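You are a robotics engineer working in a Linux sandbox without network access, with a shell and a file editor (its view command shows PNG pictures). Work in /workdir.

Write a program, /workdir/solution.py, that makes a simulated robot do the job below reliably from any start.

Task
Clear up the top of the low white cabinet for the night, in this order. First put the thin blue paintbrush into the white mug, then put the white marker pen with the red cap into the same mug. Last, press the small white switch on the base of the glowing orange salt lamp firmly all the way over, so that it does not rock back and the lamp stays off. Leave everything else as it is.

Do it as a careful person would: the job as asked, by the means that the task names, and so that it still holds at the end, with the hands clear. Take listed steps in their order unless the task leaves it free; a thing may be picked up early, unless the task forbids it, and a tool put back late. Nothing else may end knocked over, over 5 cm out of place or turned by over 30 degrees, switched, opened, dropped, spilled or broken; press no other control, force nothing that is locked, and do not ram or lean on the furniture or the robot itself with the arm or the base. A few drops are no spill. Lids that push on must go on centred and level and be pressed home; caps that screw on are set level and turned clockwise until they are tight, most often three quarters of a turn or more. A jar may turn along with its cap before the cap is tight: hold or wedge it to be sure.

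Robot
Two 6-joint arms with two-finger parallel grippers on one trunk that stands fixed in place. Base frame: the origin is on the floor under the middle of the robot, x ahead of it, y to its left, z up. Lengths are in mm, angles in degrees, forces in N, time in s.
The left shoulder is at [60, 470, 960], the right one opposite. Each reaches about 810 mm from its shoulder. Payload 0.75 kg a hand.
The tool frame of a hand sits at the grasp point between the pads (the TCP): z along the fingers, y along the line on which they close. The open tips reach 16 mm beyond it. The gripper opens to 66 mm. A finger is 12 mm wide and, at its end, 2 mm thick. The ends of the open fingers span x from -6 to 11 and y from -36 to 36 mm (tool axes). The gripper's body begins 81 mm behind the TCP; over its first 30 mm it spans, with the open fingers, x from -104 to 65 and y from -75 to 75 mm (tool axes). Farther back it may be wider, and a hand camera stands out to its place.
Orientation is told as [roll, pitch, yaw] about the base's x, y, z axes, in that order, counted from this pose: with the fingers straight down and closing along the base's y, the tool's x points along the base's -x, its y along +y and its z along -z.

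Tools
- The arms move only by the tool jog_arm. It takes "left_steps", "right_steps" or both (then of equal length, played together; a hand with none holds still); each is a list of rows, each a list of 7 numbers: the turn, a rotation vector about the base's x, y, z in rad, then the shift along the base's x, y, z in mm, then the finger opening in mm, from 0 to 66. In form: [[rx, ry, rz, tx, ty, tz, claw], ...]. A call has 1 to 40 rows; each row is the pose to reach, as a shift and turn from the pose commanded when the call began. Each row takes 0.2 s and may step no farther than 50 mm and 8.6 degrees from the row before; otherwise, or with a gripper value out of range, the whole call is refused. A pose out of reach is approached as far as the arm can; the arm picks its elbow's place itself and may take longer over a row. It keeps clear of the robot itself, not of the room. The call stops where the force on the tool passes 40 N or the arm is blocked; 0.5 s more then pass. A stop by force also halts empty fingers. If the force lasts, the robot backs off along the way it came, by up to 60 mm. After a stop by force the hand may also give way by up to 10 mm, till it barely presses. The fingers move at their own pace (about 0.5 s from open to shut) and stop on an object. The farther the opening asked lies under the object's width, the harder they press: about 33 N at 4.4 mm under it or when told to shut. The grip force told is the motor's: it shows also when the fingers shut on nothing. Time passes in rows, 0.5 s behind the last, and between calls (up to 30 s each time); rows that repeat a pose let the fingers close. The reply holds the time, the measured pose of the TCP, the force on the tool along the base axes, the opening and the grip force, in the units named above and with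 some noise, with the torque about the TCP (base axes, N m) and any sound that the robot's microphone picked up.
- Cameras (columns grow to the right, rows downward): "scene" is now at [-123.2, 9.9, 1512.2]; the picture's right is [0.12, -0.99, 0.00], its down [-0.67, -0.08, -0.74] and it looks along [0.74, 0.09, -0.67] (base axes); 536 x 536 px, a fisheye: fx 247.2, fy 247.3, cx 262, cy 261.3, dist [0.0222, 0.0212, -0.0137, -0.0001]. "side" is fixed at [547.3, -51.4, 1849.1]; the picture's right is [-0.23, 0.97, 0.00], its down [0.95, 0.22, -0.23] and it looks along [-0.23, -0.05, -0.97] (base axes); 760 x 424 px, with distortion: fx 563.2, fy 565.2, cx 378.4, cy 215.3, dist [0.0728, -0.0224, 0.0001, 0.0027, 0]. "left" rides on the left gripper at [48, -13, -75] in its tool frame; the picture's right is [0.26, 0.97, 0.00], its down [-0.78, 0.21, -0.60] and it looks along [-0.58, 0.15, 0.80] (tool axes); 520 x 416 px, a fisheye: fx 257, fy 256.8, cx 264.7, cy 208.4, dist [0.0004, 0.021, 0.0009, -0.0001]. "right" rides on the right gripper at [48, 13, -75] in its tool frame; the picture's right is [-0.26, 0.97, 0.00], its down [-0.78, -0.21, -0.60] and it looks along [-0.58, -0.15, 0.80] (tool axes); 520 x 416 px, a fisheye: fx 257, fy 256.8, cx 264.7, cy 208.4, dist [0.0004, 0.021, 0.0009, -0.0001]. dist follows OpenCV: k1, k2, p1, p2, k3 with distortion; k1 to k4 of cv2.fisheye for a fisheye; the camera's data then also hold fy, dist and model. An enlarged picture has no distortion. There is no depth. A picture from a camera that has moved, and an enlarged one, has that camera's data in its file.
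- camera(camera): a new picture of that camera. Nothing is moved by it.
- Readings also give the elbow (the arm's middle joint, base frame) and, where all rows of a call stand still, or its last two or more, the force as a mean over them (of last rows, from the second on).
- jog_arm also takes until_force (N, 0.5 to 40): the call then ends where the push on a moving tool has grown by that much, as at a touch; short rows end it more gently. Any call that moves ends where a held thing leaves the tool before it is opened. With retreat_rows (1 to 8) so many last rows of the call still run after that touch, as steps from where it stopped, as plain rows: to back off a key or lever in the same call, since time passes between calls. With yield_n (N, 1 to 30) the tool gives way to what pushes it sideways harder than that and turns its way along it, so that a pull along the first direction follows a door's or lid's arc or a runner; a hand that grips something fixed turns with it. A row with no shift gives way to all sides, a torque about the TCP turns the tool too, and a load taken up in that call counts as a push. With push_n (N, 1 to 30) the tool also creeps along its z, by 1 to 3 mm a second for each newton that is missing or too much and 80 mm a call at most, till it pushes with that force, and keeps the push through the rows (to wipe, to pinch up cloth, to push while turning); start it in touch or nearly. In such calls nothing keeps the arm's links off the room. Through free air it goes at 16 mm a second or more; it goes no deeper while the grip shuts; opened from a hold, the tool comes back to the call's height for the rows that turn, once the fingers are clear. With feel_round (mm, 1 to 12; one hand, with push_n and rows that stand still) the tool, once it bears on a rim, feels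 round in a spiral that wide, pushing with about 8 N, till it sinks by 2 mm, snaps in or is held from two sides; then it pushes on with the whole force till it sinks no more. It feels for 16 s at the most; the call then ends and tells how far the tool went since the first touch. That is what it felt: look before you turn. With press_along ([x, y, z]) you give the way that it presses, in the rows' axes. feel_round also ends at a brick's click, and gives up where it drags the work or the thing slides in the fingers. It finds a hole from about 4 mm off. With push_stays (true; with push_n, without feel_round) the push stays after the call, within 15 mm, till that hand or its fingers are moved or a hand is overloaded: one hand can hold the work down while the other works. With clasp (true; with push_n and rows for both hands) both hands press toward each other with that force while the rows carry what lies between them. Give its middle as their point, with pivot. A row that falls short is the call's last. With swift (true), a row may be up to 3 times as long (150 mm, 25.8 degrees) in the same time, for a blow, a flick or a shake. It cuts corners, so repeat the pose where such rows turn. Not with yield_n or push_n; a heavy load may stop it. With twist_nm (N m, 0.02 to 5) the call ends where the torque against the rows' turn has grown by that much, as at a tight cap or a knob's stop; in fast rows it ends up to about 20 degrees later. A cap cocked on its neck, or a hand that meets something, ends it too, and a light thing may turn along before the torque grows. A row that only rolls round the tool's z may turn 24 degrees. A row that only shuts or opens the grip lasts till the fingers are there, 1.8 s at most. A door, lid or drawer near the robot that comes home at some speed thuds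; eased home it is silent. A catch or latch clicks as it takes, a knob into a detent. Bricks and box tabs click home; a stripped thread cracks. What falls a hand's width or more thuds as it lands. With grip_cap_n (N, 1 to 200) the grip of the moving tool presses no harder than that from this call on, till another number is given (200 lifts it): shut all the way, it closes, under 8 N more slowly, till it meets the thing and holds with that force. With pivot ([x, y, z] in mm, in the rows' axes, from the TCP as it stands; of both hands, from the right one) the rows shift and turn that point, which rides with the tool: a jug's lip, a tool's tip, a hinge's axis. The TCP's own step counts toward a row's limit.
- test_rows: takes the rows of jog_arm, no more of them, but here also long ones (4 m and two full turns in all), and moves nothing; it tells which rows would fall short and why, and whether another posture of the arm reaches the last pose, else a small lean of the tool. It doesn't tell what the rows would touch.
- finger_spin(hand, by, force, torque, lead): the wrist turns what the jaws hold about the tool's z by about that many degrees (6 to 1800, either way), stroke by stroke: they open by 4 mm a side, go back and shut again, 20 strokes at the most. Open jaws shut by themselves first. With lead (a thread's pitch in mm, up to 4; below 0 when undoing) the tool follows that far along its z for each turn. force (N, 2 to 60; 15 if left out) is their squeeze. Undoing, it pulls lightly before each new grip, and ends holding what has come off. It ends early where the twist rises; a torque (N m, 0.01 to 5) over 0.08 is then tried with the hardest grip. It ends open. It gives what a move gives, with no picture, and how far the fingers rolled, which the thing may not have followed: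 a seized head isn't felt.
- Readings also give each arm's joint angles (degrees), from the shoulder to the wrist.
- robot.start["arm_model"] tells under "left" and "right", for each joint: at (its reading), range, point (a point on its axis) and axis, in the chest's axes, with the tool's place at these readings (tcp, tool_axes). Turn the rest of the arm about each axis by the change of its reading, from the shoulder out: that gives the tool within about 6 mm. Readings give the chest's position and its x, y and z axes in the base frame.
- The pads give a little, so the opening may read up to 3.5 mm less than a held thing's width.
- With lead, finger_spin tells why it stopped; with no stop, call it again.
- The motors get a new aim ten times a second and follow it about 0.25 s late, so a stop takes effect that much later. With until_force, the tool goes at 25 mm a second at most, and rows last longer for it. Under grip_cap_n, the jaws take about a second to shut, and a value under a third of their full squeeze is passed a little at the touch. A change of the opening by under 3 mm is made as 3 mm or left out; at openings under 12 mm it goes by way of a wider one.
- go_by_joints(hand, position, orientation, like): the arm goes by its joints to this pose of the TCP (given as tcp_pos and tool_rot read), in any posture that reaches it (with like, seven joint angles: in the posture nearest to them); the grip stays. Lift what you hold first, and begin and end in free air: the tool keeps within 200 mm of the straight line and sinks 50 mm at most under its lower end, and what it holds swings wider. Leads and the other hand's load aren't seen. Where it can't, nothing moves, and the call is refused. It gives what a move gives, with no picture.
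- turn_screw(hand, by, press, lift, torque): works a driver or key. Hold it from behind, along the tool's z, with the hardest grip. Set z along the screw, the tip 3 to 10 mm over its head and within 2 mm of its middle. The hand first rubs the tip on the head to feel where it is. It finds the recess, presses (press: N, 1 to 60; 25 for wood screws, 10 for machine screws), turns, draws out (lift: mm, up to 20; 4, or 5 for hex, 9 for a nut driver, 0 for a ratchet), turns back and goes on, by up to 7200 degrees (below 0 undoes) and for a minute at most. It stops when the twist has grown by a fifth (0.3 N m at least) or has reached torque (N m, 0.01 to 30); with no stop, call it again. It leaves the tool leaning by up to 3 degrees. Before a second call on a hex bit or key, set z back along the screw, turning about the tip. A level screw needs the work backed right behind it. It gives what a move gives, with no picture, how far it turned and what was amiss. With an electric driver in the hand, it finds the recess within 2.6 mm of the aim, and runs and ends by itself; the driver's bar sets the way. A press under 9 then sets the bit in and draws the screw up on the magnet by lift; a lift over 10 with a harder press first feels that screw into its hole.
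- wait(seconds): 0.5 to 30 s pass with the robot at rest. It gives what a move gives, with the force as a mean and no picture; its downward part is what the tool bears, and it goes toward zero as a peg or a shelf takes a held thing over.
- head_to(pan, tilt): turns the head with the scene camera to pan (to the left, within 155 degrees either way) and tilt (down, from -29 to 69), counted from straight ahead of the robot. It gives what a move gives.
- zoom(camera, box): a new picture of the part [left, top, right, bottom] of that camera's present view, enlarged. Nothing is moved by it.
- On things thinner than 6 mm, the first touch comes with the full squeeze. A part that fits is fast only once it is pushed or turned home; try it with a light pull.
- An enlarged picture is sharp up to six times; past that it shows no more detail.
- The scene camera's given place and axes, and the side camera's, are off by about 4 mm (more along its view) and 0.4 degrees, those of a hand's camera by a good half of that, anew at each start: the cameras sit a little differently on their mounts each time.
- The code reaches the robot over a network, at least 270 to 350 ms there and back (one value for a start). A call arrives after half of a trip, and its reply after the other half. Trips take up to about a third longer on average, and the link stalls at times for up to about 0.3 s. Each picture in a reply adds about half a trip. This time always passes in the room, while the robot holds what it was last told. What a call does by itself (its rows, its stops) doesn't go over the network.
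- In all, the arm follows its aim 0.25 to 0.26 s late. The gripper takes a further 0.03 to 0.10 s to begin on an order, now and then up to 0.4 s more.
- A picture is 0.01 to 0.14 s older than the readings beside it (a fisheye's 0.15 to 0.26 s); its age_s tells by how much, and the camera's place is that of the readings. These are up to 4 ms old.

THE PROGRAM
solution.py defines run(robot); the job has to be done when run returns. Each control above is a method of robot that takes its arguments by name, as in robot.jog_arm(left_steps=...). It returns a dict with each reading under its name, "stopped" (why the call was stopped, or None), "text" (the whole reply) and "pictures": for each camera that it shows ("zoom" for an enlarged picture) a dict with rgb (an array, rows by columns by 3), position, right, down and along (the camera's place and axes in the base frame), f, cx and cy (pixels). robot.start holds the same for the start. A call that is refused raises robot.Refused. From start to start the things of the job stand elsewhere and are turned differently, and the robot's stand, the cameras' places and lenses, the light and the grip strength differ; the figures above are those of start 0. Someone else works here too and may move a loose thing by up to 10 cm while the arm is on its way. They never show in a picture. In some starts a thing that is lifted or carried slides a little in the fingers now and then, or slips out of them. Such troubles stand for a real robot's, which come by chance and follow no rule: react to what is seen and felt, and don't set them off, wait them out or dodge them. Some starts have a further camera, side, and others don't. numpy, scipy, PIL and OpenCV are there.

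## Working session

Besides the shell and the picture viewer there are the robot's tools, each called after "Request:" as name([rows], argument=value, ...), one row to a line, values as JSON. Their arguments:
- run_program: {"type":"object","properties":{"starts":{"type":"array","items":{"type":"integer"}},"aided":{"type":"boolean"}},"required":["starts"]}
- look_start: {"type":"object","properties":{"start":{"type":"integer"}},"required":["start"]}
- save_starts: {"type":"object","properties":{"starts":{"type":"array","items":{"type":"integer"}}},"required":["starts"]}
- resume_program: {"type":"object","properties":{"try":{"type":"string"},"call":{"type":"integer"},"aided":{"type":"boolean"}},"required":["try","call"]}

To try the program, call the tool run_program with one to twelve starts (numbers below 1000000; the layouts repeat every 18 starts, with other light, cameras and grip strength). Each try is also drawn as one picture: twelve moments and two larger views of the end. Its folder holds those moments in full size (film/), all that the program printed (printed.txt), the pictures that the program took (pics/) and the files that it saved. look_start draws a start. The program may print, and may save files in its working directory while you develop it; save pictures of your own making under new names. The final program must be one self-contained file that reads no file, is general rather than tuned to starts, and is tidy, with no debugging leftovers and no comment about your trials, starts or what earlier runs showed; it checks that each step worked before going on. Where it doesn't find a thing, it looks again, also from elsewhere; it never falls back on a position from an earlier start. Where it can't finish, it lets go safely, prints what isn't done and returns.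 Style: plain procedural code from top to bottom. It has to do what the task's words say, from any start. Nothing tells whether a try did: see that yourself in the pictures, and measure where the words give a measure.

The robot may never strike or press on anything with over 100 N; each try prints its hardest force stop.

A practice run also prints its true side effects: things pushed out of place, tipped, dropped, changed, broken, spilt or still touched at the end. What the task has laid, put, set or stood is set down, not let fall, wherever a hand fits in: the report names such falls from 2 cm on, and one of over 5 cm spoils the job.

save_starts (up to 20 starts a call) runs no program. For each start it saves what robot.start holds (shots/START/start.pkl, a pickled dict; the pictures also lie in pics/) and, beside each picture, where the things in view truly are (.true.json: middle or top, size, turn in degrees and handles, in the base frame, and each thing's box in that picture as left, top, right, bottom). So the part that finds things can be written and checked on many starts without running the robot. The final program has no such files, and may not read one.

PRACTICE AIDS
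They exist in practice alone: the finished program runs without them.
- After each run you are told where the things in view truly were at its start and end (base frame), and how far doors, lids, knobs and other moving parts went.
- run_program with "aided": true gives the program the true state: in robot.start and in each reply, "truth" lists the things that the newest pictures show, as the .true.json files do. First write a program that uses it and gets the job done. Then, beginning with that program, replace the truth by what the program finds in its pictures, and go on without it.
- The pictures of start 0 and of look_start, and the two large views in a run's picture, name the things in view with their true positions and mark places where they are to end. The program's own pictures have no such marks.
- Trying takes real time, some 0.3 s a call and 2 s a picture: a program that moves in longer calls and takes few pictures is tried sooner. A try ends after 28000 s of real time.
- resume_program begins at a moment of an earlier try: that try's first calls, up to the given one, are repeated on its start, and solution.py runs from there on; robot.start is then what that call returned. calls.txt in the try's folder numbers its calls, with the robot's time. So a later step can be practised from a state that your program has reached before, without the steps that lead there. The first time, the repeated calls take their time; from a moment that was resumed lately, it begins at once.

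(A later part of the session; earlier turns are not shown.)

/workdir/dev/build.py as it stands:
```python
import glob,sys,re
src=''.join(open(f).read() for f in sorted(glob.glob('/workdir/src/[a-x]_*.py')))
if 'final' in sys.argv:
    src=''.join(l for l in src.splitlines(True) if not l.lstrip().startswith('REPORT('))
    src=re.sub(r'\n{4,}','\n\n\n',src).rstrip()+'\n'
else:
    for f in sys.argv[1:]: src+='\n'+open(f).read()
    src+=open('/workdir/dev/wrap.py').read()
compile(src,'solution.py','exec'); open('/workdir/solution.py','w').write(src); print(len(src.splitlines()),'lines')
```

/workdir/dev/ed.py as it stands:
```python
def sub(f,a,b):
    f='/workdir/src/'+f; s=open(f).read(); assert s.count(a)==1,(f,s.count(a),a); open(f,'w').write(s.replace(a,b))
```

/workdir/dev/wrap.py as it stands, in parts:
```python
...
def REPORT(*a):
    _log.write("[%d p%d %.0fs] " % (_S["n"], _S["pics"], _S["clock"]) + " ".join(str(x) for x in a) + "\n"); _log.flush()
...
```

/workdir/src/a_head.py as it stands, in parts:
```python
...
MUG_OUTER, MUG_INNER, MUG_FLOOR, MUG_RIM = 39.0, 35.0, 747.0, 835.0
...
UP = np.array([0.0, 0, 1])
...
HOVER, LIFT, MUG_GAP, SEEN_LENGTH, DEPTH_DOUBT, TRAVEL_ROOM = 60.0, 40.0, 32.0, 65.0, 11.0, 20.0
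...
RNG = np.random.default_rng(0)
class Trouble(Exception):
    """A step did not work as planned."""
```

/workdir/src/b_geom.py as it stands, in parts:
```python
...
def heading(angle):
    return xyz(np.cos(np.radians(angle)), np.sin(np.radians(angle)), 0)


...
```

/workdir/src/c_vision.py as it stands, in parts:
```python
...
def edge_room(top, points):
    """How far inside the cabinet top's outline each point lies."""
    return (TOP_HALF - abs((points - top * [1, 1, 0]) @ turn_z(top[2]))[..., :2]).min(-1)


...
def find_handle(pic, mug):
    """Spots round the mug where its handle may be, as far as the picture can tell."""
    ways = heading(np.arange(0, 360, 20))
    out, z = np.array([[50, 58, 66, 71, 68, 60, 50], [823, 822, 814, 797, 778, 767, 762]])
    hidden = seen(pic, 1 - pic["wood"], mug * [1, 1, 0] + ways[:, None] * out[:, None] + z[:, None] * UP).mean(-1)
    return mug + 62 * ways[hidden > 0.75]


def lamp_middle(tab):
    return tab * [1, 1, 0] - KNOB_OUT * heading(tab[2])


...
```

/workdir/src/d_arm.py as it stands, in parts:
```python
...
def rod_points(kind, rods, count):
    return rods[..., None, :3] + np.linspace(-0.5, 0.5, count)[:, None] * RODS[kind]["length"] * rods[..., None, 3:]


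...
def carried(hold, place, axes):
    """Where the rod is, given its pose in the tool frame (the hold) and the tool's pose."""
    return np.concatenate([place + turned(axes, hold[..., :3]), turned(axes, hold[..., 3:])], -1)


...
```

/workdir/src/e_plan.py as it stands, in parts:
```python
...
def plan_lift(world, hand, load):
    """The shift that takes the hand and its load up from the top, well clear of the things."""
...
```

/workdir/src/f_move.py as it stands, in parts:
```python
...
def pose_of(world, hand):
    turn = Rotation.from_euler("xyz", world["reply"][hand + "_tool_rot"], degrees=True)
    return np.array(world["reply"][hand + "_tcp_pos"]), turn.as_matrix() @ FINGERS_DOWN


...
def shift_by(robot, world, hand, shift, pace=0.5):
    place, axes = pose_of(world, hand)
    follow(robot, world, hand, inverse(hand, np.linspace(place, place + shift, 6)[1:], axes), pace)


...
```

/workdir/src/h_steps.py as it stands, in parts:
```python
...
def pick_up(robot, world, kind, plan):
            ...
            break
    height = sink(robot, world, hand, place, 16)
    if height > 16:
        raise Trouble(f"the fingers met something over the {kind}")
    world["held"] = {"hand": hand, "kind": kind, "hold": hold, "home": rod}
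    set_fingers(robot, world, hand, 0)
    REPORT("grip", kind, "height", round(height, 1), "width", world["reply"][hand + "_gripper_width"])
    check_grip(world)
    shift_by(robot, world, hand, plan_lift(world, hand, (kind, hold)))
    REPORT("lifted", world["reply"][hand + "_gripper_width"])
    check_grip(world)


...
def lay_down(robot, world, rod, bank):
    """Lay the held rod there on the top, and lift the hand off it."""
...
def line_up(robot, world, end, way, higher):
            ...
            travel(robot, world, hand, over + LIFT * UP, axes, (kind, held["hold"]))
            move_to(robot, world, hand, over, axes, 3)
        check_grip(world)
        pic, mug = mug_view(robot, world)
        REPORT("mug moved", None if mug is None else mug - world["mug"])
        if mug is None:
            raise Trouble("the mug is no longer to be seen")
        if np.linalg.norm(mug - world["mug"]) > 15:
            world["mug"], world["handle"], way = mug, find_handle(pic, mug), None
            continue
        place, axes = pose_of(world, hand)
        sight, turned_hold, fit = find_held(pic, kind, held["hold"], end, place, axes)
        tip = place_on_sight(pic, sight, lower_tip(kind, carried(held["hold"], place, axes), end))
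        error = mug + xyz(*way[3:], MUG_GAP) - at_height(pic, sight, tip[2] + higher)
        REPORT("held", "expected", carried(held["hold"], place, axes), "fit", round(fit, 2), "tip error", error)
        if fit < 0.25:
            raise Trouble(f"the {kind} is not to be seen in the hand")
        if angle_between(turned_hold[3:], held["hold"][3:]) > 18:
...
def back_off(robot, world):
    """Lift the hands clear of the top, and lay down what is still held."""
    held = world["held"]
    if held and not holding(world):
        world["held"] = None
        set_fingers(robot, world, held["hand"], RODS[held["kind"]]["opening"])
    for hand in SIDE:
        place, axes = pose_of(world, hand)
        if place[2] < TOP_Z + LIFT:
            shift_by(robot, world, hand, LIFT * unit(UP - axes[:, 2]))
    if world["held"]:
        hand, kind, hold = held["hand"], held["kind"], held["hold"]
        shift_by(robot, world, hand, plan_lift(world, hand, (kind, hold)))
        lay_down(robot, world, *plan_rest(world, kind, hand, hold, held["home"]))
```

Request:
run_program(starts=[64,65,66,67,68,70,71,72,73,74,75,76], aided=true)

```text
start 64: the program ran to its end; ended at 277 s after 182 calls; force stops 0; side effects: none; picture: runs/022_start64/film.png
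truly, at the start (base frame, mm): art brush middle [372.0, 278.0, 745.0], turned 145.0 degrees; mug middle [450.0, -219.0, 787.0], turned 37.0 degrees; marker pen middle [340.0, -141.0, 749.0], turned 91.0 degrees; lamp switch middle [420.0, -25.0, 764.0], slid to 5.0 (shut -5.0, open 5.0); lid middle [590.0, -310.0, 950.0], turned 90.0 degrees; salt lamp middle [489.0, -30.0, 840.0], turned 90.0 degrees; water bottle middle [590.0, -310.0, 846.0], turned 90.0 degrees; spray bottle middle [570.0, -430.0, 875.0], turned 150.0 degrees
truly, at the end (base frame, mm): art brush middle [455.0, -257.0, 840.0], turned -51.0 degrees; mug middle [450.0, -219.0, 787.0], turned 37.0 degrees; marker pen middle [455.0, -237.0, 813.0], turned -64.0 degrees; lamp switch middle [420.0, -35.0, 764.0], slid to -5.0 (shut -5.0, open 5.0); spray bottle trigger middle [602.0, -448.0, 965.0], turned to -0.0 degrees (shut 0.0, open 20.0); lid middle [590.0, -310.0, 950.0], turned 90.0 degrees; spray bottle middle [570.0, -430.0, 875.0], turned 150.0 degrees
truly, parts that move: lamp switch slides from -5 (shut) to 5 (open) mm: 5 at the start, -5 to 5 on the way, -5 at the end; left cabinet door turns from 0 (shut) to 105 (open) degrees: 0 at the start, 0 to 0 on the way, 0 at the end; right cabinet door turns from 0 (shut) to 105 (open) degrees: 0 at the start, 0 to 0 on the way, 0 at the end; spray bottle trigger turns from 0 (shut) to 20 (open) degrees: -0 at the start, -0 to -0 on the way, -0 at the end
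Done: put the paintbrush into the mug.
Done: put the marker into the mug.
Done: switch the lamp off.
calls 182 pics 35 sim 274 s real 285 s

start 65: the program ran to its end; ended at 303 s after 192 calls; force stops 2, the hardest at 40 N; side effects: none; picture: runs/022_start65/film.png
truly, at the start (base frame, mm): art brush middle [517.0, 309.0, 745.0], turned 146.0 degrees; mug middle [513.0, -391.0, 787.0], turned 170.0 degrees; marker pen middle [484.0, -130.0, 749.0], turned -106.0 degrees; lamp switch middle [570.0, 25.0, 764.0], slid to 5.0 (shut -5.0, open 5.0); salt lamp middle [639.0, 20.0, 840.0], turned 90.0 degrees; lid middle [740.0, -260.0, 950.0], turned 90.0 degrees
truly, at the end (base frame, mm): art brush middle [547.0, -423.0, 840.0], turned -68.0 degrees; mug middle [513.0, -391.0, 787.0], turned 171.0 degrees; marker pen middle [523.0, -409.0, 814.0], turned 15.0 degrees; lamp switch middle [570.0, 15.0, 764.0], slid to -5.0 (shut -5.0, open 5.0)
truly, parts that move: lamp switch slides from -5 (shut) to 5 (open) mm: 5 at the start, -5 to 5 on the way, -5 at the end; left cabinet door turns from 0 (shut) to 105 (open) degrees: 0 at the start, 0 to 0 on the way, 0 at the end; right cabinet door turns from 0 (shut) to 105 (open) degrees: 0 at the start, 0 to 0 on the way, 0 at the end
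Done: put the paintbrush into the mug.
Done: put the marker into the mug.
Done: switch the lamp off.
calls 192 pics 35 sim 301 s real 312 s

start 66: the program ran to its end; ended at 290 s after 192 calls; force stops 0; side effects: none; picture: runs/022_start66/film.png
truly, at the start (base frame, mm): art brush middle [383.0, 161.0, 745.0], turned 155.0 degrees; mug middle [384.0, -314.0, 787.0], turned -70.0 degrees; marker pen middle [404.0, -161.0, 749.0], turned -11.0 degrees; lamp switch middle [420.0, -25.0, 764.0], slid to 5.0 (shut -5.0, open 5.0); lid middle [590.0, -310.0, 950.0], turned 90.0 degrees; spray bottle trigger middle [602.0, -448.0, 965.0], turned to -0.0 degrees (shut 0.0, open 20.0); water bottle middle [590.0, -310.0, 846.0], turned 90.0 degrees; salt lamp middle [489.0, -30.0, 840.0], turned 90.0 degrees; spray bottle middle [570.0, -430.0, 875.0], turned 150.0 degrees
truly, at the end (base frame, mm): art brush middle [375.0, -331.0, 841.0], turned -74.0 degrees; mug middle [384.0, -314.0, 787.0], turned -70.0 degrees; marker pen middle [378.0, -291.0, 815.0], turned -155.0 degrees; lamp switch middle [420.0, -42.0, 764.0], slid to -5.0 (shut -5.0, open 5.0); spray bottle trigger middle [602.0, -448.0, 965.0], turned to -0.0 degrees (shut 0.0, open 20.0); lid middle [590.0, -310.0, 950.0], turned 90.0 degrees; spray bottle middle [570.0, -430.0, 875.0], turned 150.0 degrees
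truly, parts that move: lamp switch slides from -5 (shut) to 5 (open) mm: 5 at the start, -5 to 5 on the way, -5 at the end; spray bottle trigger turns from 0 (shut) to 20 (open) degrees: -0 at the start, -0 to -0 on the way, -0 at the end; left cabinet door turns from 0 (shut) to 105 (open) degrees: 0 at the start, 0 to 0 on the way, 0 at the end; right cabinet door turns from 0 (shut) to 105 (open) degrees: 0 at the start, 0 to 0 on the way, 0 at the end
Done: put the paintbrush into the mug.
Done: put the marker into the mug.
Done: switch the lamp off.
calls 192 pics 34 sim 288 s real 303 s

start 67: the program ran to its end; ended at 228 s after 145 calls; force stops 0; side effects: none; picture: runs/022_start67/film.png
truly, at the start (base frame, mm): art brush middle [486.0, -13.0, 745.0], turned -133.0 degrees; mug middle [521.0, -590.0, 787.0], turned 1.0 degrees; marker pen middle [542.0, -466.0, 749.0], turned 50.0 degrees; lamp switch middle [520.0, -225.0, 764.0], slid to 5.0 (shut -5.0, open 5.0); salt lamp middle [589.0, -230.0, 840.0], turned 90.0 degrees
truly, at the end (base frame, mm): art brush middle [513.0, -621.0, 839.0], turned -73.0 degrees; mug middle [521.0, -590.0, 787.0], turned 1.0 degrees; marker pen middle [497.0, -610.0, 814.0], turned 41.0 degrees; lamp switch middle [520.0, -235.0, 764.0], slid to -5.0 (shut -5.0, open 5.0)
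truly, parts that move: lamp switch slides from -5 (shut) to 5 (open) mm: 5 at the start, -5 to 5 on the way, -5 at the end; left cabinet door turns from 0 (shut) to 105 (open) degrees: 0 at the start, 0 to 0 on the way, 0 at the end; spray bottle trigger turns from 0 (shut) to 20 (open) degrees: -0 at the start, -0 to -0 on the way, -0 at the end; right cabinet door turns from 0 (shut) to 105 (open) degrees: 0 at the start, 0 to 0 on the way, 0 at the end
Done: put the paintbrush into the mug.
Done: put the marker into the mug.
Done: switch the lamp off.
calls 145 pics 28 sim 225 s real 228 s

start 68: the program ran to its end; ended at 309 s after 192 calls; force stops 0; side effects: none; picture: runs/022_start68/film.png
truly, at the start (base frame, mm): art brush middle [430.0, 298.0, 745.0], turned 14.0 degrees; mug middle [464.0, -328.0, 787.0], turned 0.0 degrees; marker pen middle [453.0, -121.0, 749.0], turned -173.0 degrees; lamp switch middle [470.0, 25.0, 764.0], slid to 5.0 (shut -5.0, open 5.0); salt lamp middle [539.0, 20.0, 840.0], turned 90.0 degrees; lid middle [640.0, -260.0, 950.0], turned 90.0 degrees; water bottle middle [640.0, -260.0, 846.0], turned 90.0 degrees; salt lamp cord middle [643.0, 209.0, 755.0]; spray bottle middle [620.0, -380.0, 875.0], turned 150.0 degrees; salt lamp plug middle [738.0, 260.0, 860.0], turned -90.0 degrees
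truly, at the end (base frame, mm): art brush middle [461.0, -357.0, 840.0], turned -70.0 degrees; mug middle [464.0, -328.0, 787.0], turned 0.0 degrees; marker pen middle [438.0, -320.0, 810.0], turned 96.0 degrees; lamp switch middle [470.0, 5.0, 764.0], slid to -5.0 (shut -5.0, open 5.0)
truly, parts that move: lamp switch slides from -5 (shut) to 5 (open) mm: 5 at the start, -5 to 5 on the way, -5 at the end; left cabinet door turns from 0 (shut) to 105 (open) degrees: 0 at the start, 0 to 0 on the way, 0 at the end; right cabinet door turns from 0 (shut) to 105 (open) degrees: 0 at the start, 0 to 0 on the way, 0 at the end
Done: put the paintbrush into the mug.
Done: put the marker into the mug.
Done: switch the lamp off.
calls 192 pics 35 sim 307 s real 316 s

start 70: the program ran to its end; ended at 295 s after 195 calls; force stops 0; side effects: none; picture: runs/022_start70/film.png
truly, at the start (base frame, mm): art brush middle [541.0, 268.0, 745.0], turned -82.0 degrees; mug middle [494.0, -386.0, 787.0], turned 85.0 degrees; marker pen middle [579.0, -163.0, 749.0], turned -179.0 degrees; lamp switch middle [570.0, -25.0, 764.0], slid to 5.0 (shut -5.0, open 5.0); salt lamp middle [639.0, -30.0, 840.0], turned 90.0 degrees
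truly, at the end (base frame, mm): art brush middle [504.0, -435.0, 839.0], turned -69.0 degrees; mug middle [495.0, -386.0, 787.0], turned 85.0 degrees; marker pen middle [511.0, -413.0, 812.0], turned -94.0 degrees; lamp switch middle [570.0, -35.0, 764.0], slid to -5.0 (shut -5.0, open 5.0)
truly, parts that move: lamp switch slides from -5 (shut) to 5 (open) mm: 5 at the start, -5 to 5 on the way, -5 at the end; left cabinet door turns from 0 (shut) to 105 (open) degrees: 0 at the start, 0 to 0 on the way, 0 at the end; right cabinet door turns from 0 (shut) to 105 (open) degrees: 0 at the start, 0 to 0 on the way, 0 at the end; spray bottle trigger turns from 0 (shut) to 20 (open) degrees: -0 at the start, -0 to -0 on the way, -0 at the end
Done: put the paintbrush into the mug.
Done: put the marker into the mug.
Done: switch the lamp off.
calls 195 pics 34 sim 293 s real 298 s

start 71: the program ran to its end; ended at 309 s after 194 calls; force stops 0; side effects: none; picture: runs/022_start71/film.png
truly, at the start (base frame, mm): art brush middle [420.0, 53.0, 745.0], turned 96.0 degrees; mug middle [457.0, -366.0, 787.0], turned 51.0 degrees; marker pen middle [521.0, -176.0, 749.0], turned -12.0 degrees; lamp switch middle [470.0, 25.0, 764.0], slid to 5.0 (shut -5.0, open 5.0); salt lamp middle [539.0, 20.0, 840.0], turned 90.0 degrees; lid middle [640.0, -260.0, 950.0], turned 90.0 degrees; spray bottle trigger middle [652.0, -398.0, 965.0], turned to -0.0 degrees (shut 0.0, open 20.0); spray bottle middle [620.0, -380.0, 875.0], turned 150.0 degrees; water bottle middle [640.0, -260.0, 846.0], turned 90.0 degrees; salt lamp cord middle [643.0, 209.0, 755.0]
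truly, at the end (base frame, mm): art brush middle [472.0, -400.0, 840.0], turned -41.0 degrees; mug middle [457.0, -366.0, 787.0], turned 51.0 degrees; marker pen middle [434.0, -389.0, 814.0], turned 38.0 degrees; lamp switch middle [470.0, 15.0, 764.0], slid to -5.0 (shut -5.0, open 5.0)
truly, parts that move: lamp switch slides from -5 (shut) to 5 (open) mm: 5 at the start, -5 to 5 on the way, -5 at the end; spray bottle trigger turns from 0 (shut) to 20 (open) degrees: -0 at the start, -0 to -0 on the way, -0 at the end; left cabinet door turns from 0 (shut) to 105 (open) degrees: 0 at the start, 0 to 0 on the way, 0 at the end; right cabinet door turns from 0 (shut) to 105 (open) degrees: 0 at the start, 0 to 0 on the way, 0 at the end
Done: put the paintbrush into the mug.
Done: put the marker into the mug.
Done: switch the lamp off.
calls 194 pics 34 sim 306 s real 320 s

start 72: the program ran to its end; ended at 343 s after 213 calls; force stops 0; side effects: none; picture: runs/022_start72/film.png
truly, at the start (base frame, mm): art brush middle [488.0, 260.0, 745.0], turned -61.0 degrees; mug middle [460.0, -401.0, 787.0], turned -22.0 degrees; marker pen middle [454.0, -117.0, 749.0], turned 166.0 degrees; lamp switch middle [470.0, 25.0, 764.0], slid to 5.0 (shut -5.0, open 5.0); salt lamp middle [539.0, 20.0, 840.0], turned 90.0 degrees; lid middle [640.0, -260.0, 950.0], turned 90.0 degrees; water bottle middle [640.0, -260.0, 846.0], turned 90.0 degrees; salt lamp cord middle [643.0, 209.0, 755.0]; spray bottle middle [620.0, -380.0, 875.0], turned 150.0 degrees; salt lamp plug middle [738.0, 260.0, 860.0], turned -90.0 degrees
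truly, at the end (base frame, mm): art brush middle [450.0, -426.0, 840.0], turned -85.0 degrees; mug middle [460.0, -401.0, 787.0], turned -22.0 degrees; marker pen middle [438.0, -380.0, 811.0], turned 85.0 degrees; lamp switch middle [470.0, 15.0, 764.0], slid to -5.0 (shut -5.0, open 5.0)
truly, parts that move: lamp switch slides from -5 (shut) to 5 (open) mm: 5 at the start, -5 to 5 on the way, -5 at the end; left cabinet door turns from 0 (shut) to 105 (open) degrees: 0 at the start, 0 to 0 on the way, 0 at the end; right cabinet door turns from 0 (shut) to 105 (open) degrees: 0 at the start, 0 to 0 on the way, 0 at the end; spray bottle trigger turns from 0 (shut) to 20 (open) degrees: -0 at the start, -0 to -0 on the way, -0 at the end
Trying again: the right arm's move ended early (stopped in row 4 (right hand): the held thing left the tool; the commanded pose is now the measured one).
Done: put the paintbrush into the mug.
Done: put the marker into the mug.
Done: switch the lamp off.
calls 213 pics 40 sim 341 s real 344 s

start 73: the program ran to its end; ended at 333 s after 204 calls; force stops 0; side effects: none; picture: runs/022_start73/film.png
truly, at the start (base frame, mm): art brush middle [468.0, 324.0, 745.0], turned -105.0 degrees; mug middle [593.0, -187.0, 787.0], turned 147.0 degrees; marker pen middle [524.0, -43.0, 749.0], turned 99.0 degrees; lamp switch middle [570.0, 25.0, 764.0], slid to 5.0 (shut -5.0, open 5.0); salt lamp middle [639.0, 20.0, 840.0], turned 90.0 degrees; salt lamp cord middle [743.0, 209.0, 755.0]
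truly, at the end (base frame, mm): art brush middle [638.0, -210.0, 840.0], turned -21.0 degrees; mug middle [593.0, -187.0, 787.0], turned 147.0 degrees; marker pen middle [613.0, -184.0, 814.0], turned 18.0 degrees; lamp switch middle [570.0, 15.0, 764.0], slid to -5.0 (shut -5.0, open 5.0)
truly, parts that move: lamp switch slides from -5 (shut) to 5 (open) mm: 5 at the start, -5 to 5 on the way, -5 at the end; left cabinet door turns from 0 (shut) to 105 (open) degrees: 0 at the start, 0 to 0 on the way, 0 at the end; right cabinet door turns from 0 (shut) to 105 (open) degrees: 0 at the start, 0 to 0 on the way, 0 at the end; spray bottle trigger turns from 0 (shut) to 20 (open) degrees: -0 at the start, -0 to -0 on the way, -0 at the end
Trying again: the brush has been moved.
Done: put the paintbrush into the mug.
Done: put the marker into the mug.
Done: switch the lamp off.
calls 204 pics 40 sim 331 s real 319 s

start 74: the program ran to its end; ended at 333 s after 203 calls; force stops 0; side effects: none; picture: runs/022_start74/film.png
truly, at the start (base frame, mm): art brush middle [611.0, 215.0, 745.0], turned 83.0 degrees; mug middle [597.0, -214.0, 787.0], turned 74.0 degrees; marker pen middle [514.0, -98.0, 749.0], turned -10.0 degrees; lamp switch middle [570.0, 25.0, 764.0], slid to 5.0 (shut -5.0, open 5.0); salt lamp middle [639.0, 20.0, 840.0], turned 90.0 degrees
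truly, at the end (base frame, mm): art brush middle [625.0, -233.0, 839.0], turned 3.0 degrees; mug middle [597.0, -214.0, 787.0], turned 74.0 degrees; marker pen middle [596.0, -214.0, 814.0], turned 57.0 degrees; lamp switch middle [570.0, 15.0, 764.0], slid to -5.0 (shut -5.0, open 5.0)
truly, parts that move: lamp switch slides from -5 (shut) to 5 (open) mm: 5 at the start, -5 to 5 on the way, -5 at the end; left cabinet door turns from 0 (shut) to 105 (open) degrees: 0 at the start, 0 to 0 on the way, 0 at the end; spray bottle trigger turns from 0 (shut) to 20 (open) degrees: -0 at the start, -0 to -0 on the way, -0 at the end; right cabinet door turns from 0 (shut) to 105 (open) degrees: 0 at the start, 0 to 0 on the way, 0 at the end
Trying again: the marker has been moved.
Done: put the paintbrush into the mug.
Done: put the marker into the mug.
Done: switch the lamp off.
calls 203 pics 39 sim 330 s real 318 s

start 75: the program ran to its end; ended at 268 s after 180 calls; force stops 0; side effects: none; picture: runs/022_start75/film.png
truly, at the start (base frame, mm): art brush middle [324.0, 152.0, 745.0], turned 97.0 degrees; mug middle [344.0, -378.0, 787.0], turned -156.0 degrees; marker pen middle [381.0, -214.0, 749.0], turned 17.0 degrees; lamp switch middle [420.0, -25.0, 764.0], slid to 5.0 (shut -5.0, open 5.0); lid middle [590.0, -310.0, 950.0], turned 90.0 degrees; salt lamp middle [489.0, -30.0, 840.0], turned 90.0 degrees; spray bottle middle [570.0, -430.0, 875.0], turned 150.0 degrees; water bottle middle [590.0, -310.0, 846.0], turned 90.0 degrees; salt lamp cord middle [593.0, 159.0, 755.0]; salt lamp plug middle [688.0, 210.0, 860.0], turned -90.0 degrees
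truly, at the end (base frame, mm): art brush middle [381.0, -398.0, 840.0], turned -64.0 degrees; mug middle [344.0, -380.0, 787.0], turned -155.0 degrees; marker pen middle [354.0, -364.0, 808.0], turned -89.0 degrees; lamp switch middle [420.0, -40.0, 764.0], slid to -5.0 (shut -5.0, open 5.0); spray bottle trigger middle [602.0, -448.0, 965.0], turned to -0.0 degrees (shut 0.0, open 20.0); lid middle [590.0, -310.0, 950.0], turned 90.0 degrees; spray bottle middle [570.0, -430.0, 875.0], turned 150.0 degrees
truly, parts that move: lamp switch slides from -5 (shut) to 5 (open) mm: 5 at the start, -5 to 5 on the way, -5 at the end; left cabinet door turns from 0 (shut) to 105 (open) degrees: 0 at the start, 0 to 0 on the way, 0 at the end; right cabinet door turns from 0 (shut) to 105 (open) degrees: 0 at the start, 0 to 0 on the way, 0 at the end; spray bottle trigger turns from 0 (shut) to 20 (open) degrees: -0 at the start, -0 to -0 on the way, -0 at the end
Done: put the paintbrush into the mug.
Done: put the marker into the mug.
Done: switch the lamp off.
calls 180 pics 34 sim 266 s real 287 s

start 76: the program ran to its end; ended at 319 s after 198 calls; force stops 0; side effects: none; picture: runs/022_start76/film.png
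truly, at the start (base frame, mm): art brush middle [484.0, 288.0, 745.0], turned 14.0 degrees; mug middle [434.0, -326.0, 787.0], turned -20.0 degrees; marker pen middle [475.0, -98.0, 749.0], turned 176.0 degrees; lamp switch middle [520.0, 25.0, 764.0], slid to 5.0 (shut -5.0, open 5.0); lid middle [690.0, -260.0, 950.0], turned 90.0 degrees; salt lamp middle [589.0, 20.0, 840.0], turned 90.0 degrees; water bottle middle [690.0, -260.0, 846.0], turned 90.0 degrees
truly, at the end (base frame, mm): art brush middle [427.0, -351.0, 839.0], turned -71.0 degrees; mug middle [434.0, -326.0, 787.0], turned -20.0 degrees; marker pen middle [429.0, -301.0, 814.0], turned -80.0 degrees; lamp switch middle [520.0, 5.0, 764.0], slid to -5.0 (shut -5.0, open 5.0)
truly, parts that move: lamp switch slides from -5 (shut) to 5 (open) mm: 5 at the start, -5 to 5 on the way, -5 at the end; left cabinet door turns from 0 (shut) to 105 (open) degrees: 0 at the start, 0 to 0 on the way, 0 at the end; right cabinet door turns from 0 (shut) to 105 (open) degrees: 0 at the start, 0 to 0 on the way, 0 at the end
Done: put the paintbrush into the mug.
Done: put the marker into the mug.
Done: switch the lamp off.
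calls 198 pics 34 sim 316 s real 320 s
```

```bash
cd /workdir && python3 dev/sum.py 022; for s in 68 76 66; do grep -A40 "switch touch" runs/022_start$s/log.txt | grep feel | cut -c1-110; echo; done
```

```text
022_start64 ['6.0', '6.8'] |
022_start65 ['-0.9', '-1.4'] 181:FORCE 183:FORCE |
022_start66 ['-7.6', '0.6'] | 130:pivot-17.96
022_start67 ['3.1', '-1.9'] |
022_start68 ['11.1', '2.3'] |
022_start70 ['7.7', '0.9'] |
022_start71 ['0.5', '1.4'] |
022_start72 ['8.3', '-0.0'] 121:SLIP 121:the right arm's move ended early (stopped in |
022_start73 ['7.1', '-2.0'] 12:the brush has been moved. |
022_start74 ['-0.1', '-1.6'] 113:the marker has been moved. | 113:look0.28
022_start75 ['3.6', '12.0'] |
022_start76 ['-1.0', '-10.4'] | 110:look0.37
[178 p31 288s]   feel 4.7 4.5 [-2.12 -0.04 -3.1 ] [11.2, 22.9, -8.9]
[179 p31 289s]   feel 2.5 2.2 [-2.36 -0.05 -3.3 ] [11.3, 23.1, -8.6]
[180 p31 290s]   feel 1.5 1.1 [-3.08 -0.06 -3.2 ] [13.7, 26.9, -9.7]
[181 p31 291s]   feel 0.9 0.6 [-4.09 -0.08 -2.2 ] [14.2, 27.4, -10.6]
[182 p31 292s]   feel -1.0 1.9 [-5.53 -0.11 -1.1 ] [12.3, 25.9, -10.4]
[183 p31 293s]   feel -2.6 1.6 [-6.46 -0.13 -0.4 ] [13.7, 28.0, -9.9]
[184 p31 294s]   feel -4.2 1.6 [-6.89 -0.13 -0.2 ] [12.0, 27.8, -10.4]
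[185 p31 296s]   feel -7.6 3.4 [-7.26 -0.14  0.4 ] [12.2, 28.5, -9.8]

[183 p30 296s]   feel 6.5 2.9 [-2.14  0.01 -1.7 ] [14.3, 23.5, -8.2]
[184 p30 298s]   feel 3.6 2.9 [-3.22  0.02 -1.6 ] [13.4, 22.4, -8.4]
[185 p30 299s]   feel 1.5 2.1 [-3.3   0.02 -1.5 ] [13.8, 22.8, -8.1]
[186 p30 300s]   feel 0.6 0.9 [-4.5   0.03 -1.6 ] [15.0, 24.2, -9.8]
[187 p30 301s]   feel -0.1 0.7 [-5.59  0.04 -1.7 ] [16.3, 26.7, -11.2]
[188 p30 302s]   feel -1.7 1.6 [-7.08  0.05 -1.  ] [15.0, 28.6, -11.5]
[189 p30 303s]   feel -3.4 1.6 [-7.97  0.05 -0.8 ] [15.7, 28.3, -11.0]
[190 p30 304s]   feel -5.8 2.4 [-8.56  0.06 -0.5 ] [14.9, 28.1, -10.8]
[191 p30 305s]   feel -8.6 2.8 [-9.14  0.06  0.1 ] [13.7, 26.3, -10.5]

[178 p30 270s]   feel 4.2 4.9 [-2.59 -0.06 -2.  ] [4.9, 14.4, -6.3]
[179 p30 271s]   feel 2.3 1.9 [-3.44 -0.08 -2.  ] [6.2, 14.7, -7.3]
[180 p30 272s]   feel 0.3 2.0 [-3.69 -0.09 -1.8 ] [5.2, 15.0, -7.7]
[181 p30 273s]   feel -0.9 1.2 [-3.71 -0.09 -2.2 ] [7.4, 18.9, -10.2]
[182 p30 274s]   feel -1.6 0.7 [-4.53 -0.11 -1.5 ] [8.8, 21.3, -11.4]
[183 p30 276s]   feel -4.8 3.2 [-6.01 -0.15 -0.7 ] [8.3, 22.3, -12.2]
[184 p30 277s]   feel -7.0 2.2 [-6.36 -0.16 -0.4 ] [7.1, 21.8, -11.8]
[185 p30 278s]   feel -9.1 2.2 [-6.62 -0.16  0.  ] [7.8, 21.7, -11.9]
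```

```bash
cd /workdir && cat > dev/x_inject.py <<'E'

_stand = stand_in_mug
_sink = sink
_INJ = {"mug": set(), "fault": set()}
def stand_in_mug(robot, world, end):
    kind = world["held"]["kind"]
    if kind not in _INJ["mug"]:
        _INJ["mug"].add(kind)
        d = 85 * heading(RNG.uniform(0, 360))
        best = max((85 * heading(a) for a in range(0, 360, 30)), key=lambda d: min(60, edge_room(world["top"], world["mug"] + d)) + min(60, np.linalg.norm((world["tall"] - world["mug"] - d)[:, :2], axis=1).min() - 70) + min(60, np.linalg.norm((lamp_middle(world["tab"]) - world["mug"] - d)[:2]) - 120) + RNG.uniform(0, 10))
        REPORT("INJECT mug", best)
        world["mug"] = world["mug"] + best; world["handle"] = world["handle"] + best
        if "brush" in world["let go"] and kind == "marker": world["rods"]["brush"][:3] += best
    return _stand(robot, world, end)
def sink(robot, world, hand, goal, beyond):
    h = _sink(robot, world, hand, goal, beyond)
    if beyond == 22 and world["held"]["kind"] not in _INJ["fault"]:
        _INJ["fault"].add(world["held"]["kind"])
        raise Trouble("injected fault")
    return h
E
python3 dev/build.py dev/x_inject.py
```

```text
1328 lines
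```

Request:
run_program(starts=[77,78,79,80], aided=true)

```text
start 77: the program ran to its end; ended at 449 s after 437 calls; force stops 0; side effects: brush mug tipped; brush mug was pushed out of place; picture: runs/023_start77/film.png
truly, at the start (base frame, mm): art brush middle [513.0, 300.0, 745.0], turned -93.0 degrees; mug middle [552.0, -398.0, 787.0], turned 129.0 degrees; marker pen middle [522.0, -222.0, 749.0], turned 108.0 degrees; lamp switch middle [570.0, 25.0, 764.0], slid to 5.0 (shut -5.0, open 5.0); salt lamp middle [638.0, 20.0, 840.0], turned 90.0 degrees
truly, at the end (base frame, mm): art brush middle [490.0, 30.0, 747.0], turned -92.0 degrees; mug middle [494.0, 102.0, 796.0], turned 159.0 degrees; marker pen middle [522.0, -222.0, 749.0], turned 108.0 degrees; lamp switch middle [585.0, 76.0, 764.0], slid to 5.0 (shut -5.0, open 5.0)
truly, parts that move: lamp switch slides from -5 (shut) to 5 (open) mm: 5 at the start, 5 to 5 on the way, 5 at the end; left cabinet door turns from 0 (shut) to 105 (open) degrees: 0 at the start, 0 to 0 on the way, 0 at the end; right cabinet door turns from 0 (shut) to 105 (open) degrees: 0 at the start, 0 to 0 on the way, 0 at the end
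Trying again: the brush has been moved.
Trying again: injected fault.
Trying again: the mug or the lamp's switch is not to be seen.
Trying again: the mug or the lamp's switch is not to be seen.
Trying again: the mug or the lamp's switch is not to be seen.
Trying again: the mug or the lamp's switch is not to be seen.
Trying again: the mug or the lamp's switch is not to be seen.
Trying again: the mug or the lamp's switch is not to be seen.
Trying again: the mug or the lamp's switch is not to be seen.
Trying again: the mug or the lamp's switch is not to be seen.
Trying again: the mug or the lamp's switch is not to be seen.
Trying again: the mug or the lamp's switch is not to be seen.
Trying again: the mug or the lamp's switch is not to be seen.
Trying again: the mug or the lamp's switch is not to be seen.
Trying again: the mug or the lamp's switch is not to be seen.
Trying again: the mug or the lamp's switch is not to be seen.
Trying again: the mug or the lamp's switch is not to be seen.
Trying again: the mug or the lamp's switch is not to be seen.
Trying again: the mug or the lamp's switch is not to be seen.
Trying again: the mug or the lamp's switch is not to be seen.
Trying again: the mug or the lamp's switch is not to be seen.
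Trying again: the mug or the lamp's switch is not to be seen.
Trying again: the mug or the lamp's switch is not to be seen.
Not done: put the paintbrush into the mug.
Not done: put the marker into the mug.
Not done: switch the lamp off.
calls 437 pics 272 sim 447 s real 498 s

start 78: the program ran to its end; ended at 546 s after 338 calls; force stops 0; side effects: brush mug was pushed out of place; picture: runs/023_start78/film.png
truly, at the start (base frame, mm): art brush middle [396.0, 272.0, 745.0], turned 71.0 degrees; mug middle [341.0, -430.0, 787.0], turned -159.0 degrees; marker pen middle [396.0, -188.0, 749.0], turned -145.0 degrees; lamp switch middle [420.0, -25.0, 764.0], slid to 5.0 (shut -5.0, open 5.0); salt lamp middle [489.0, -30.0, 840.0], turned 90.0 degrees; salt lamp cord middle [593.0, 159.0, 755.0]; lid middle [590.0, -310.0, 950.0], turned 90.0 degrees; salt lamp plug middle [688.0, 210.0, 860.0], turned -90.0 degrees
truly, at the end (base frame, mm): art brush middle [481.0, -355.0, 840.0], turned -64.0 degrees; mug middle [441.0, -340.0, 787.0], turned -148.0 degrees; marker pen middle [442.0, -346.0, 814.0], turned 12.0 degrees; lamp switch middle [420.0, -36.0, 764.0], slid to -5.0 (shut -5.0, open 5.0); spray bottle trigger middle [602.0, -448.0, 965.0], turned to -0.0 degrees (shut 0.0, open 20.0); lid middle [590.0, -310.0, 950.0], turned 90.0 degrees; spray bottle middle [570.0, -430.0, 875.0], turned 150.0 degrees
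truly, parts that move: lamp switch slides from -5 (shut) to 5 (open) mm: 5 at the start, -5 to 5 on the way, -5 at the end; left cabinet door turns from 0 (shut) to 105 (open) degrees: 0 at the start, 0 to 0 on the way, 0 at the end; right cabinet door turns from 0 (shut) to 105 (open) degrees: 0 at the start, 0 to 0 on the way, 0 at the end; spray bottle trigger turns from 0 (shut) to 20 (open) degrees: -0 at the start, -0 to -0 on the way, -0 at the end
Trying again: the brush has been moved.
Trying again: injected fault.
Trying again: injected fault.
Done: put the paintbrush into the mug.
Done: put the marker into the mug.
Done: switch the lamp off.
calls 338 pics 59 sim 544 s real 513 s

start 79: the program ran to its end; ended at 621 s after 388 calls; force stops 0; side effects: brush mug was pushed out of place; picture: runs/023_start79/film.png
truly, at the start (base frame, mm): art brush middle [417.0, 309.0, 745.0], turned -119.0 degrees; mug middle [434.0, -384.0, 787.0], turned -70.0 degrees; marker pen middle [428.0, -182.0, 749.0], turned -47.0 degrees; lamp switch middle [470.0, 25.0, 764.0], slid to 5.0 (shut -5.0, open 5.0); lid middle [640.0, -260.0, 950.0], turned 90.0 degrees; salt lamp middle [539.0, 20.0, 840.0], turned 90.0 degrees; water bottle middle [640.0, -260.0, 846.0], turned 90.0 degrees; spray bottle trigger middle [652.0, -398.0, 965.0], turned to -0.0 degrees (shut 0.0, open 20.0); spray bottle middle [620.0, -380.0, 875.0], turned 150.0 degrees
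truly, at the end (base frame, mm): art brush middle [522.0, -113.0, 840.0], turned 69.0 degrees; mug middle [509.0, -158.0, 787.0], turned -73.0 degrees; marker pen middle [496.0, -149.0, 814.0], turned 177.0 degrees; lamp switch middle [470.0, 15.0, 764.0], slid to -5.0 (shut -5.0, open 5.0)
truly, parts that move: lamp switch slides from -5 (shut) to 5 (open) mm: 5 at the start, -5 to 5 on the way, -5 at the end; spray bottle trigger turns from 0 (shut) to 20 (open) degrees: -0 at the start, -0 to -0 on the way, -0 at the end; left cabinet door turns from 0 (shut) to 105 (open) degrees: 0 at the start, 0 to 0 on the way, 0 at the end; right cabinet door turns from 0 (shut) to 105 (open) degrees: 0 at the start, 0 to 0 on the way, 0 at the end
Trying again: injected fault.
Trying again: the brush has been moved.
Trying again: injected fault.
Done: put the paintbrush into the mug.
Done: put the marker into the mug.
Done: switch the lamp off.
calls 388 pics 64 sim 619 s real 586 s

start 80: the program ran to its end; ended at 470 s after 454 calls; force stops 0; side effects: brush mug tipped; brush mug was pushed out of place; picture: runs/023_start80/film.png
truly, at the start (base frame, mm): art brush middle [545.0, 277.0, 745.0], turned -48.0 degrees; mug middle [609.0, -141.0, 787.0], turned 142.0 degrees; marker pen middle [476.0, -165.0, 749.0], turned 75.0 degrees; lamp switch middle [570.0, 25.0, 764.0], slid to 5.0 (shut -5.0, open 5.0); salt lamp middle [639.0, 20.0, 840.0], turned 90.0 degrees; lid middle [740.0, -260.0, 950.0], turned 90.0 degrees
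truly, at the end (base frame, mm): art brush middle [476.0, 74.0, 745.0], turned -97.0 degrees; mug middle [302.0, 207.0, 31.0], turned -8.0 degrees; marker pen middle [476.0, -165.0, 749.0], turned 75.0 degrees; lamp switch middle [570.0, 25.0, 764.0], slid to 5.0 (shut -5.0, open 5.0)
truly, parts that move: lamp switch slides from -5 (shut) to 5 (open) mm: 5 at the start, 5 to 5 on the way, 5 at the end; left cabinet door turns from 0 (shut) to 105 (open) degrees: 0 at the start, 0 to 0 on the way, -0 at the end
Trying again: injected fault.
Trying again: the mug or the lamp's switch is not to be seen.
Trying again: the mug or the lamp's switch is not to be seen.
Trying again: the mug or the lamp's switch is not to be seen.
Trying again: the mug or the lamp's switch is not to be seen.
Trying again: the mug or the lamp's switch is not to be seen.
Trying again: the mug or the lamp's switch is not to be seen.
Trying again: the mug or the lamp's switch is not to be seen.
Trying again: the mug or the lamp's switch is not to be seen.
Trying again: the mug or the lamp's switch is not to be seen.
Trying again: the mug or the lamp's switch is not to be seen.
Trying again: the mug or the lamp's switch is not to be seen.
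Trying again: the mug or the lamp's switch is not to be seen.
Trying again: the mug or the lamp's switch is not to be seen.
Trying again: the mug or the lamp's switch is not to be seen.
Trying again: the mug or the lamp's switch is not to be seen.
Trying again: the mug or the lamp's switch is not to be seen.
Trying again: the mug or the lamp's switch is not to be seen.
Trying again: the mug or the lamp's switch is not to be seen.
Trying again: the mug or the lamp's switch is not to be seen.
Trying again: the mug or the lamp's switch is not to be seen.
Trying again: the mug or the lamp's switch is not to be seen.
Trying again: the mug or the lamp's switch is not to be seen.
Not done: put the paintbrush into the mug.
Not done: put the marker into the mug.
Not done: switch the lamp off.
calls 454 pics 280 sim 467 s real 509 s
```

```bash
cd /workdir && for s in 78 80; do grep -v "feel\|mug fit\|look\|error\|survey" runs/023_start$s/log.txt | grep -A22 INJECT | sed "s/('marker pen.*//; s/('lamp.*//" | cut -c1-170 | head -48; echo; done
```

```text
[73 p19 130s] INJECT mug [42.5  73.61  0.  ]
[73 p19 130s] way [-77.29  18.34   0.71   0.53  -1.22] 0.12
[73 p19 130s] path right 0.18 worst 0.04 [ 6.29 -0.44  0.08 -3.12 -2.55 -4.98  4.01 -4.12  0.01 -6.07  3.94 -2.19]
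[74 p19 138s]   travel [ 4.97  6.18 15.81]
[75 p19 140s]   move [-1.13 -0.42  0.81]
[76 p20 140s]     truth [('art brush', [413.0, -390.0, 973.0], -93.0, None), ('mug', [341.0, -430.0, 787.0], -159.0, None), 
[76 p20 140s] mug moved [-44.98 -74.72   0.  ]
[76 p20 140s] way [-82.23  17.98   2.32   0.35  -1.16] 0.07
[76 p20 140s] path right 0.18 worst 0.01 [  8.62  17.96  -7.21   4.79 -17.79  -6.13   0.84   1.3   -0.82  -6.86   7.47   0.87]
[77 p20 146s]   travel [1.06 0.52 1.69]
[78 p20 147s]   move [-0.74 -1.98  1.09]
[79 p21 147s]     truth [('art brush', [368.0, -466.0, 973.0], -92.0, None), ('mug', [341.0, -430.0, 787.0], -159.0, None), 
[79 p21 147s] mug moved [ 0.18 -0.    0.  ]
[80 p21 149s]   move [ 0.33  1.01 -0.17]
[100 p21 170s] PRINT Trying again: injected fault.
[101 p21 171s] path right 0.51 worst 0.05 [ 15.4  -16.6   -8.51 -12.61 -12.39  11.38   1.33  -2.85  -9.05  -9.43 -11.54   0.46]
[102 p21 181s]   travel [ -1.15  -7.99 -11.08]
[103 p21 182s]   move [1.45 0.21 0.32]
[113 p21 194s] path right 0.01 worst 0.02 [ 4.64 -1.48 -1.21  1.09 -1.14  0.31  7.31 -4.07 -3.59 -1.48  1.99 -0.71]
[114 p21 203s]   travel [ 2.5  6.4 23.3]
[116 p22 204s]     truth [('art brush', [339.0, 111.0, 744.0], -94.0, None), ('mug', [441.0, -340.0, 787.0], -148.0, None), 
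[117 p23 204s]     truth [('art brush', [339.0, 111.0, 744.0], -94.0, None), ('mug', [441.0, -340.0, 787.0], -148.0, None), 
[118 p24 204s]     truth [('art brush', [339.0, 111.0, 744.0], -94.0, None), ('mug', [441.0, -340.0, 787.0], -148.0, None), 
--
[195 p36 322s] INJECT mug [ 0. 85.  0.]
[195 p36 322s] way [-51.    15.65  -0.    11.08  10.98] 0.94
[195 p36 322s] path right 1.56 worst 0.29 [14.17 -3.67  0.71  8.33 -0.62 -3.37 12.6  -0.34  0.39 -2.06  2.17  4.03]
[197 p36 336s]   travel [ 2.75  4.24 -2.66]
[198 p36 338s]   move [-0.15 -0.96  0.84]
[199 p37 338s]     truth [('art brush', [473.0, -360.0, 839.0], -61.0, None), ('mug', [441.0, -340.0, 787.0], -148.0, None), 
[199 p37 338s] mug moved [ -1.41 -86.72   0.  ]
[199 p37 338s] way [52.79  2.99 -5.33 -1.99 -7.07] 0.34
[199 p37 338s] path right 0.18 worst 0.01 [  3.62  -8.61  -3.8   -9.23 -25.11   3.98   4.26   7.73  -2.13   5.58  -0.9    0.72]
[200 p37 347s]   travel [ 0.9  -0.89  1.57]
[201 p37 349s]   move [-0.6  -0.59  0.77]
[202 p38 349s]     truth [('art brush', [473.0, -360.0, 839.0], -61.0, None), ('mug', [441.0, -340.0, 787.0], -148.0, None), 
[202 p38 349s] mug moved [0.7  0.54 0.  ]
[203 p38 351s]   move [-1.34  1.96 -0.61]
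[204 p39 351s]     truth [('art brush', [473.0, -360.0, 839.0], -61.0, None), ('mug', [441.0, -340.0, 787.0], -148.0, None), 
[204 p39 351s] mug moved [0.52 0.54 0.  ]
[227 p39 375s] PRINT Trying again: injected fault.
[228 p39 378s] path right 0.2 worst 0.03 [  6.29  -9.86 -14.11   0.15   6.17   9.13   0.04  -7.77   3.08  -7.83   4.87  -5.83]
[229 p39 388s]   travel [-3.39 -3.39 -1.12]
[230 p39 389s]   move [1.71 0.71 2.98]
[241 p39 402s] path right 0.0 worst 0.02 [ 0.34 -1.47  0.3   1.24 -0.68  0.61  0.64 -0.64 -0.29  0.09  3.34  0.14]
[243 p39 414s]   travel [3.9 2.7 7.5]
[245 p40 415s]     truth [('art brush', [481.0, -355.0, 840.0], -64.0, None), ('mug', [441.0, -340.0, 787.0], -148.0, None), 

[67 p13 108s] INJECT mug [-85.   0.   0.]
[67 p13 108s] way [78.14 18.24 -0.85  0.42  1.24] 0.12
[67 p13 108s] path right 0.21 worst 0.05 [ -1.71  -7.27   1.89  -6.1  -10.89   4.59   3.37  -2.79  -1.31   0.02  -1.85  -4.06]
[69 p13 119s]   travel [8.78 4.54 2.44]
[70 p13 121s]   move [-2.42 -0.16  2.34]
[71 p13 122s]   move [-1.72  1.04  5.44]
[72 p13 123s]   move [-0.12 -0.16 -0.96]
[73 p14 123s]     truth [('art brush', [541.0, -113.0, 980.0], 54.0, None), ('mug', [609.0, -141.0, 787.0], 142.0, None), 
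[73 p14 123s] mug moved [84.38  2.26  0.  ]
[73 p14 123s] way [51.54 14.75  2.   -2.05  2.06] 0.1
[73 p14 123s] path right 0.18 worst 0.04 [ -3.16  -0.01  13.78 -19.46   7.16  -3.75   1.43   1.68  -1.72 -10.26  -3.18  -0.35]
[74 p14 129s]   travel [ 1.27 -1.02 -1.67]
[75 p14 131s]   move [ 1.07  1.08 -5.97]
[76 p14 132s]   move [-0.13  0.78 -1.17]
[77 p15 132s]     truth [('art brush', [630.0, -119.0, 982.0], 30.0, None), ('mug', [609.0, -141.0, 787.0], 142.0, None), 
[77 p15 132s] mug moved [ 0.   -2.67  0.  ]
[78 p15 134s]   move [-1.3  -0.8   1.11]
[79 p16 134s]     truth [('art brush', [632.0, -142.0, 982.0], 29.0, None), ('mug', [609.0, -141.0, 787.0], 142.0, None), 
[79 p16 134s] mug moved [ 0.43 -0.74  0.  ]
[80 p16 136s]   move [-0.54 -2.44  4.98]
[81 p16 137s]   move [-0.64  1.26  0.28]
[106 p16 163s] PRINT Trying again: injected fault.
[107 p16 166s] path right 0.53 worst 0.06 [27.51 -7.82  6.24  5.92  0.78 -3.54 14.01  2.77 -6.9   7.36  6.6   7.3 ]
```

```bash
cd /workdir && python3 - <<'E'
import sys
sys.path.insert(0,'dev')
from ed import sub
sub('h_steps.py','''        shift_by(robot, world, hand, plan_lift(world, hand, (kind, hold)))
        lay_down(''','''        tip = min(rod_points(kind, carried(hold, *pose_of(world, hand)), 2), key=lambda point: point[2])
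        if np.linalg.norm((tip - world["mug"])[:2]) < 2 * MUG_OUTER:
            shift_by(robot, world, hand, max(MUG_RIM + MUG_GAP + LIFT - tip[2], 0) * UP)
        lay_down(''')
sub('h_steps.py','''"""Lift the hands clear of the top, and lay down what is still held."""''','''"""Lift the hands clear of the top, draw what is still held out of the mug, and lay it down."""''')
sub('h_steps.py','''            world["mug"], world["handle"], way = mug, find_handle(pic, mug), None
''','''            for other in world["let go"] - {kind}:
                world["rods"][other][:3] += mug - world["mug"]
            world["mug"], world["handle"], way = mug, find_handle(pic, mug), None
''')
E
python3 dev/build.py dev/x_inject.py
```

```text
1332 lines
```

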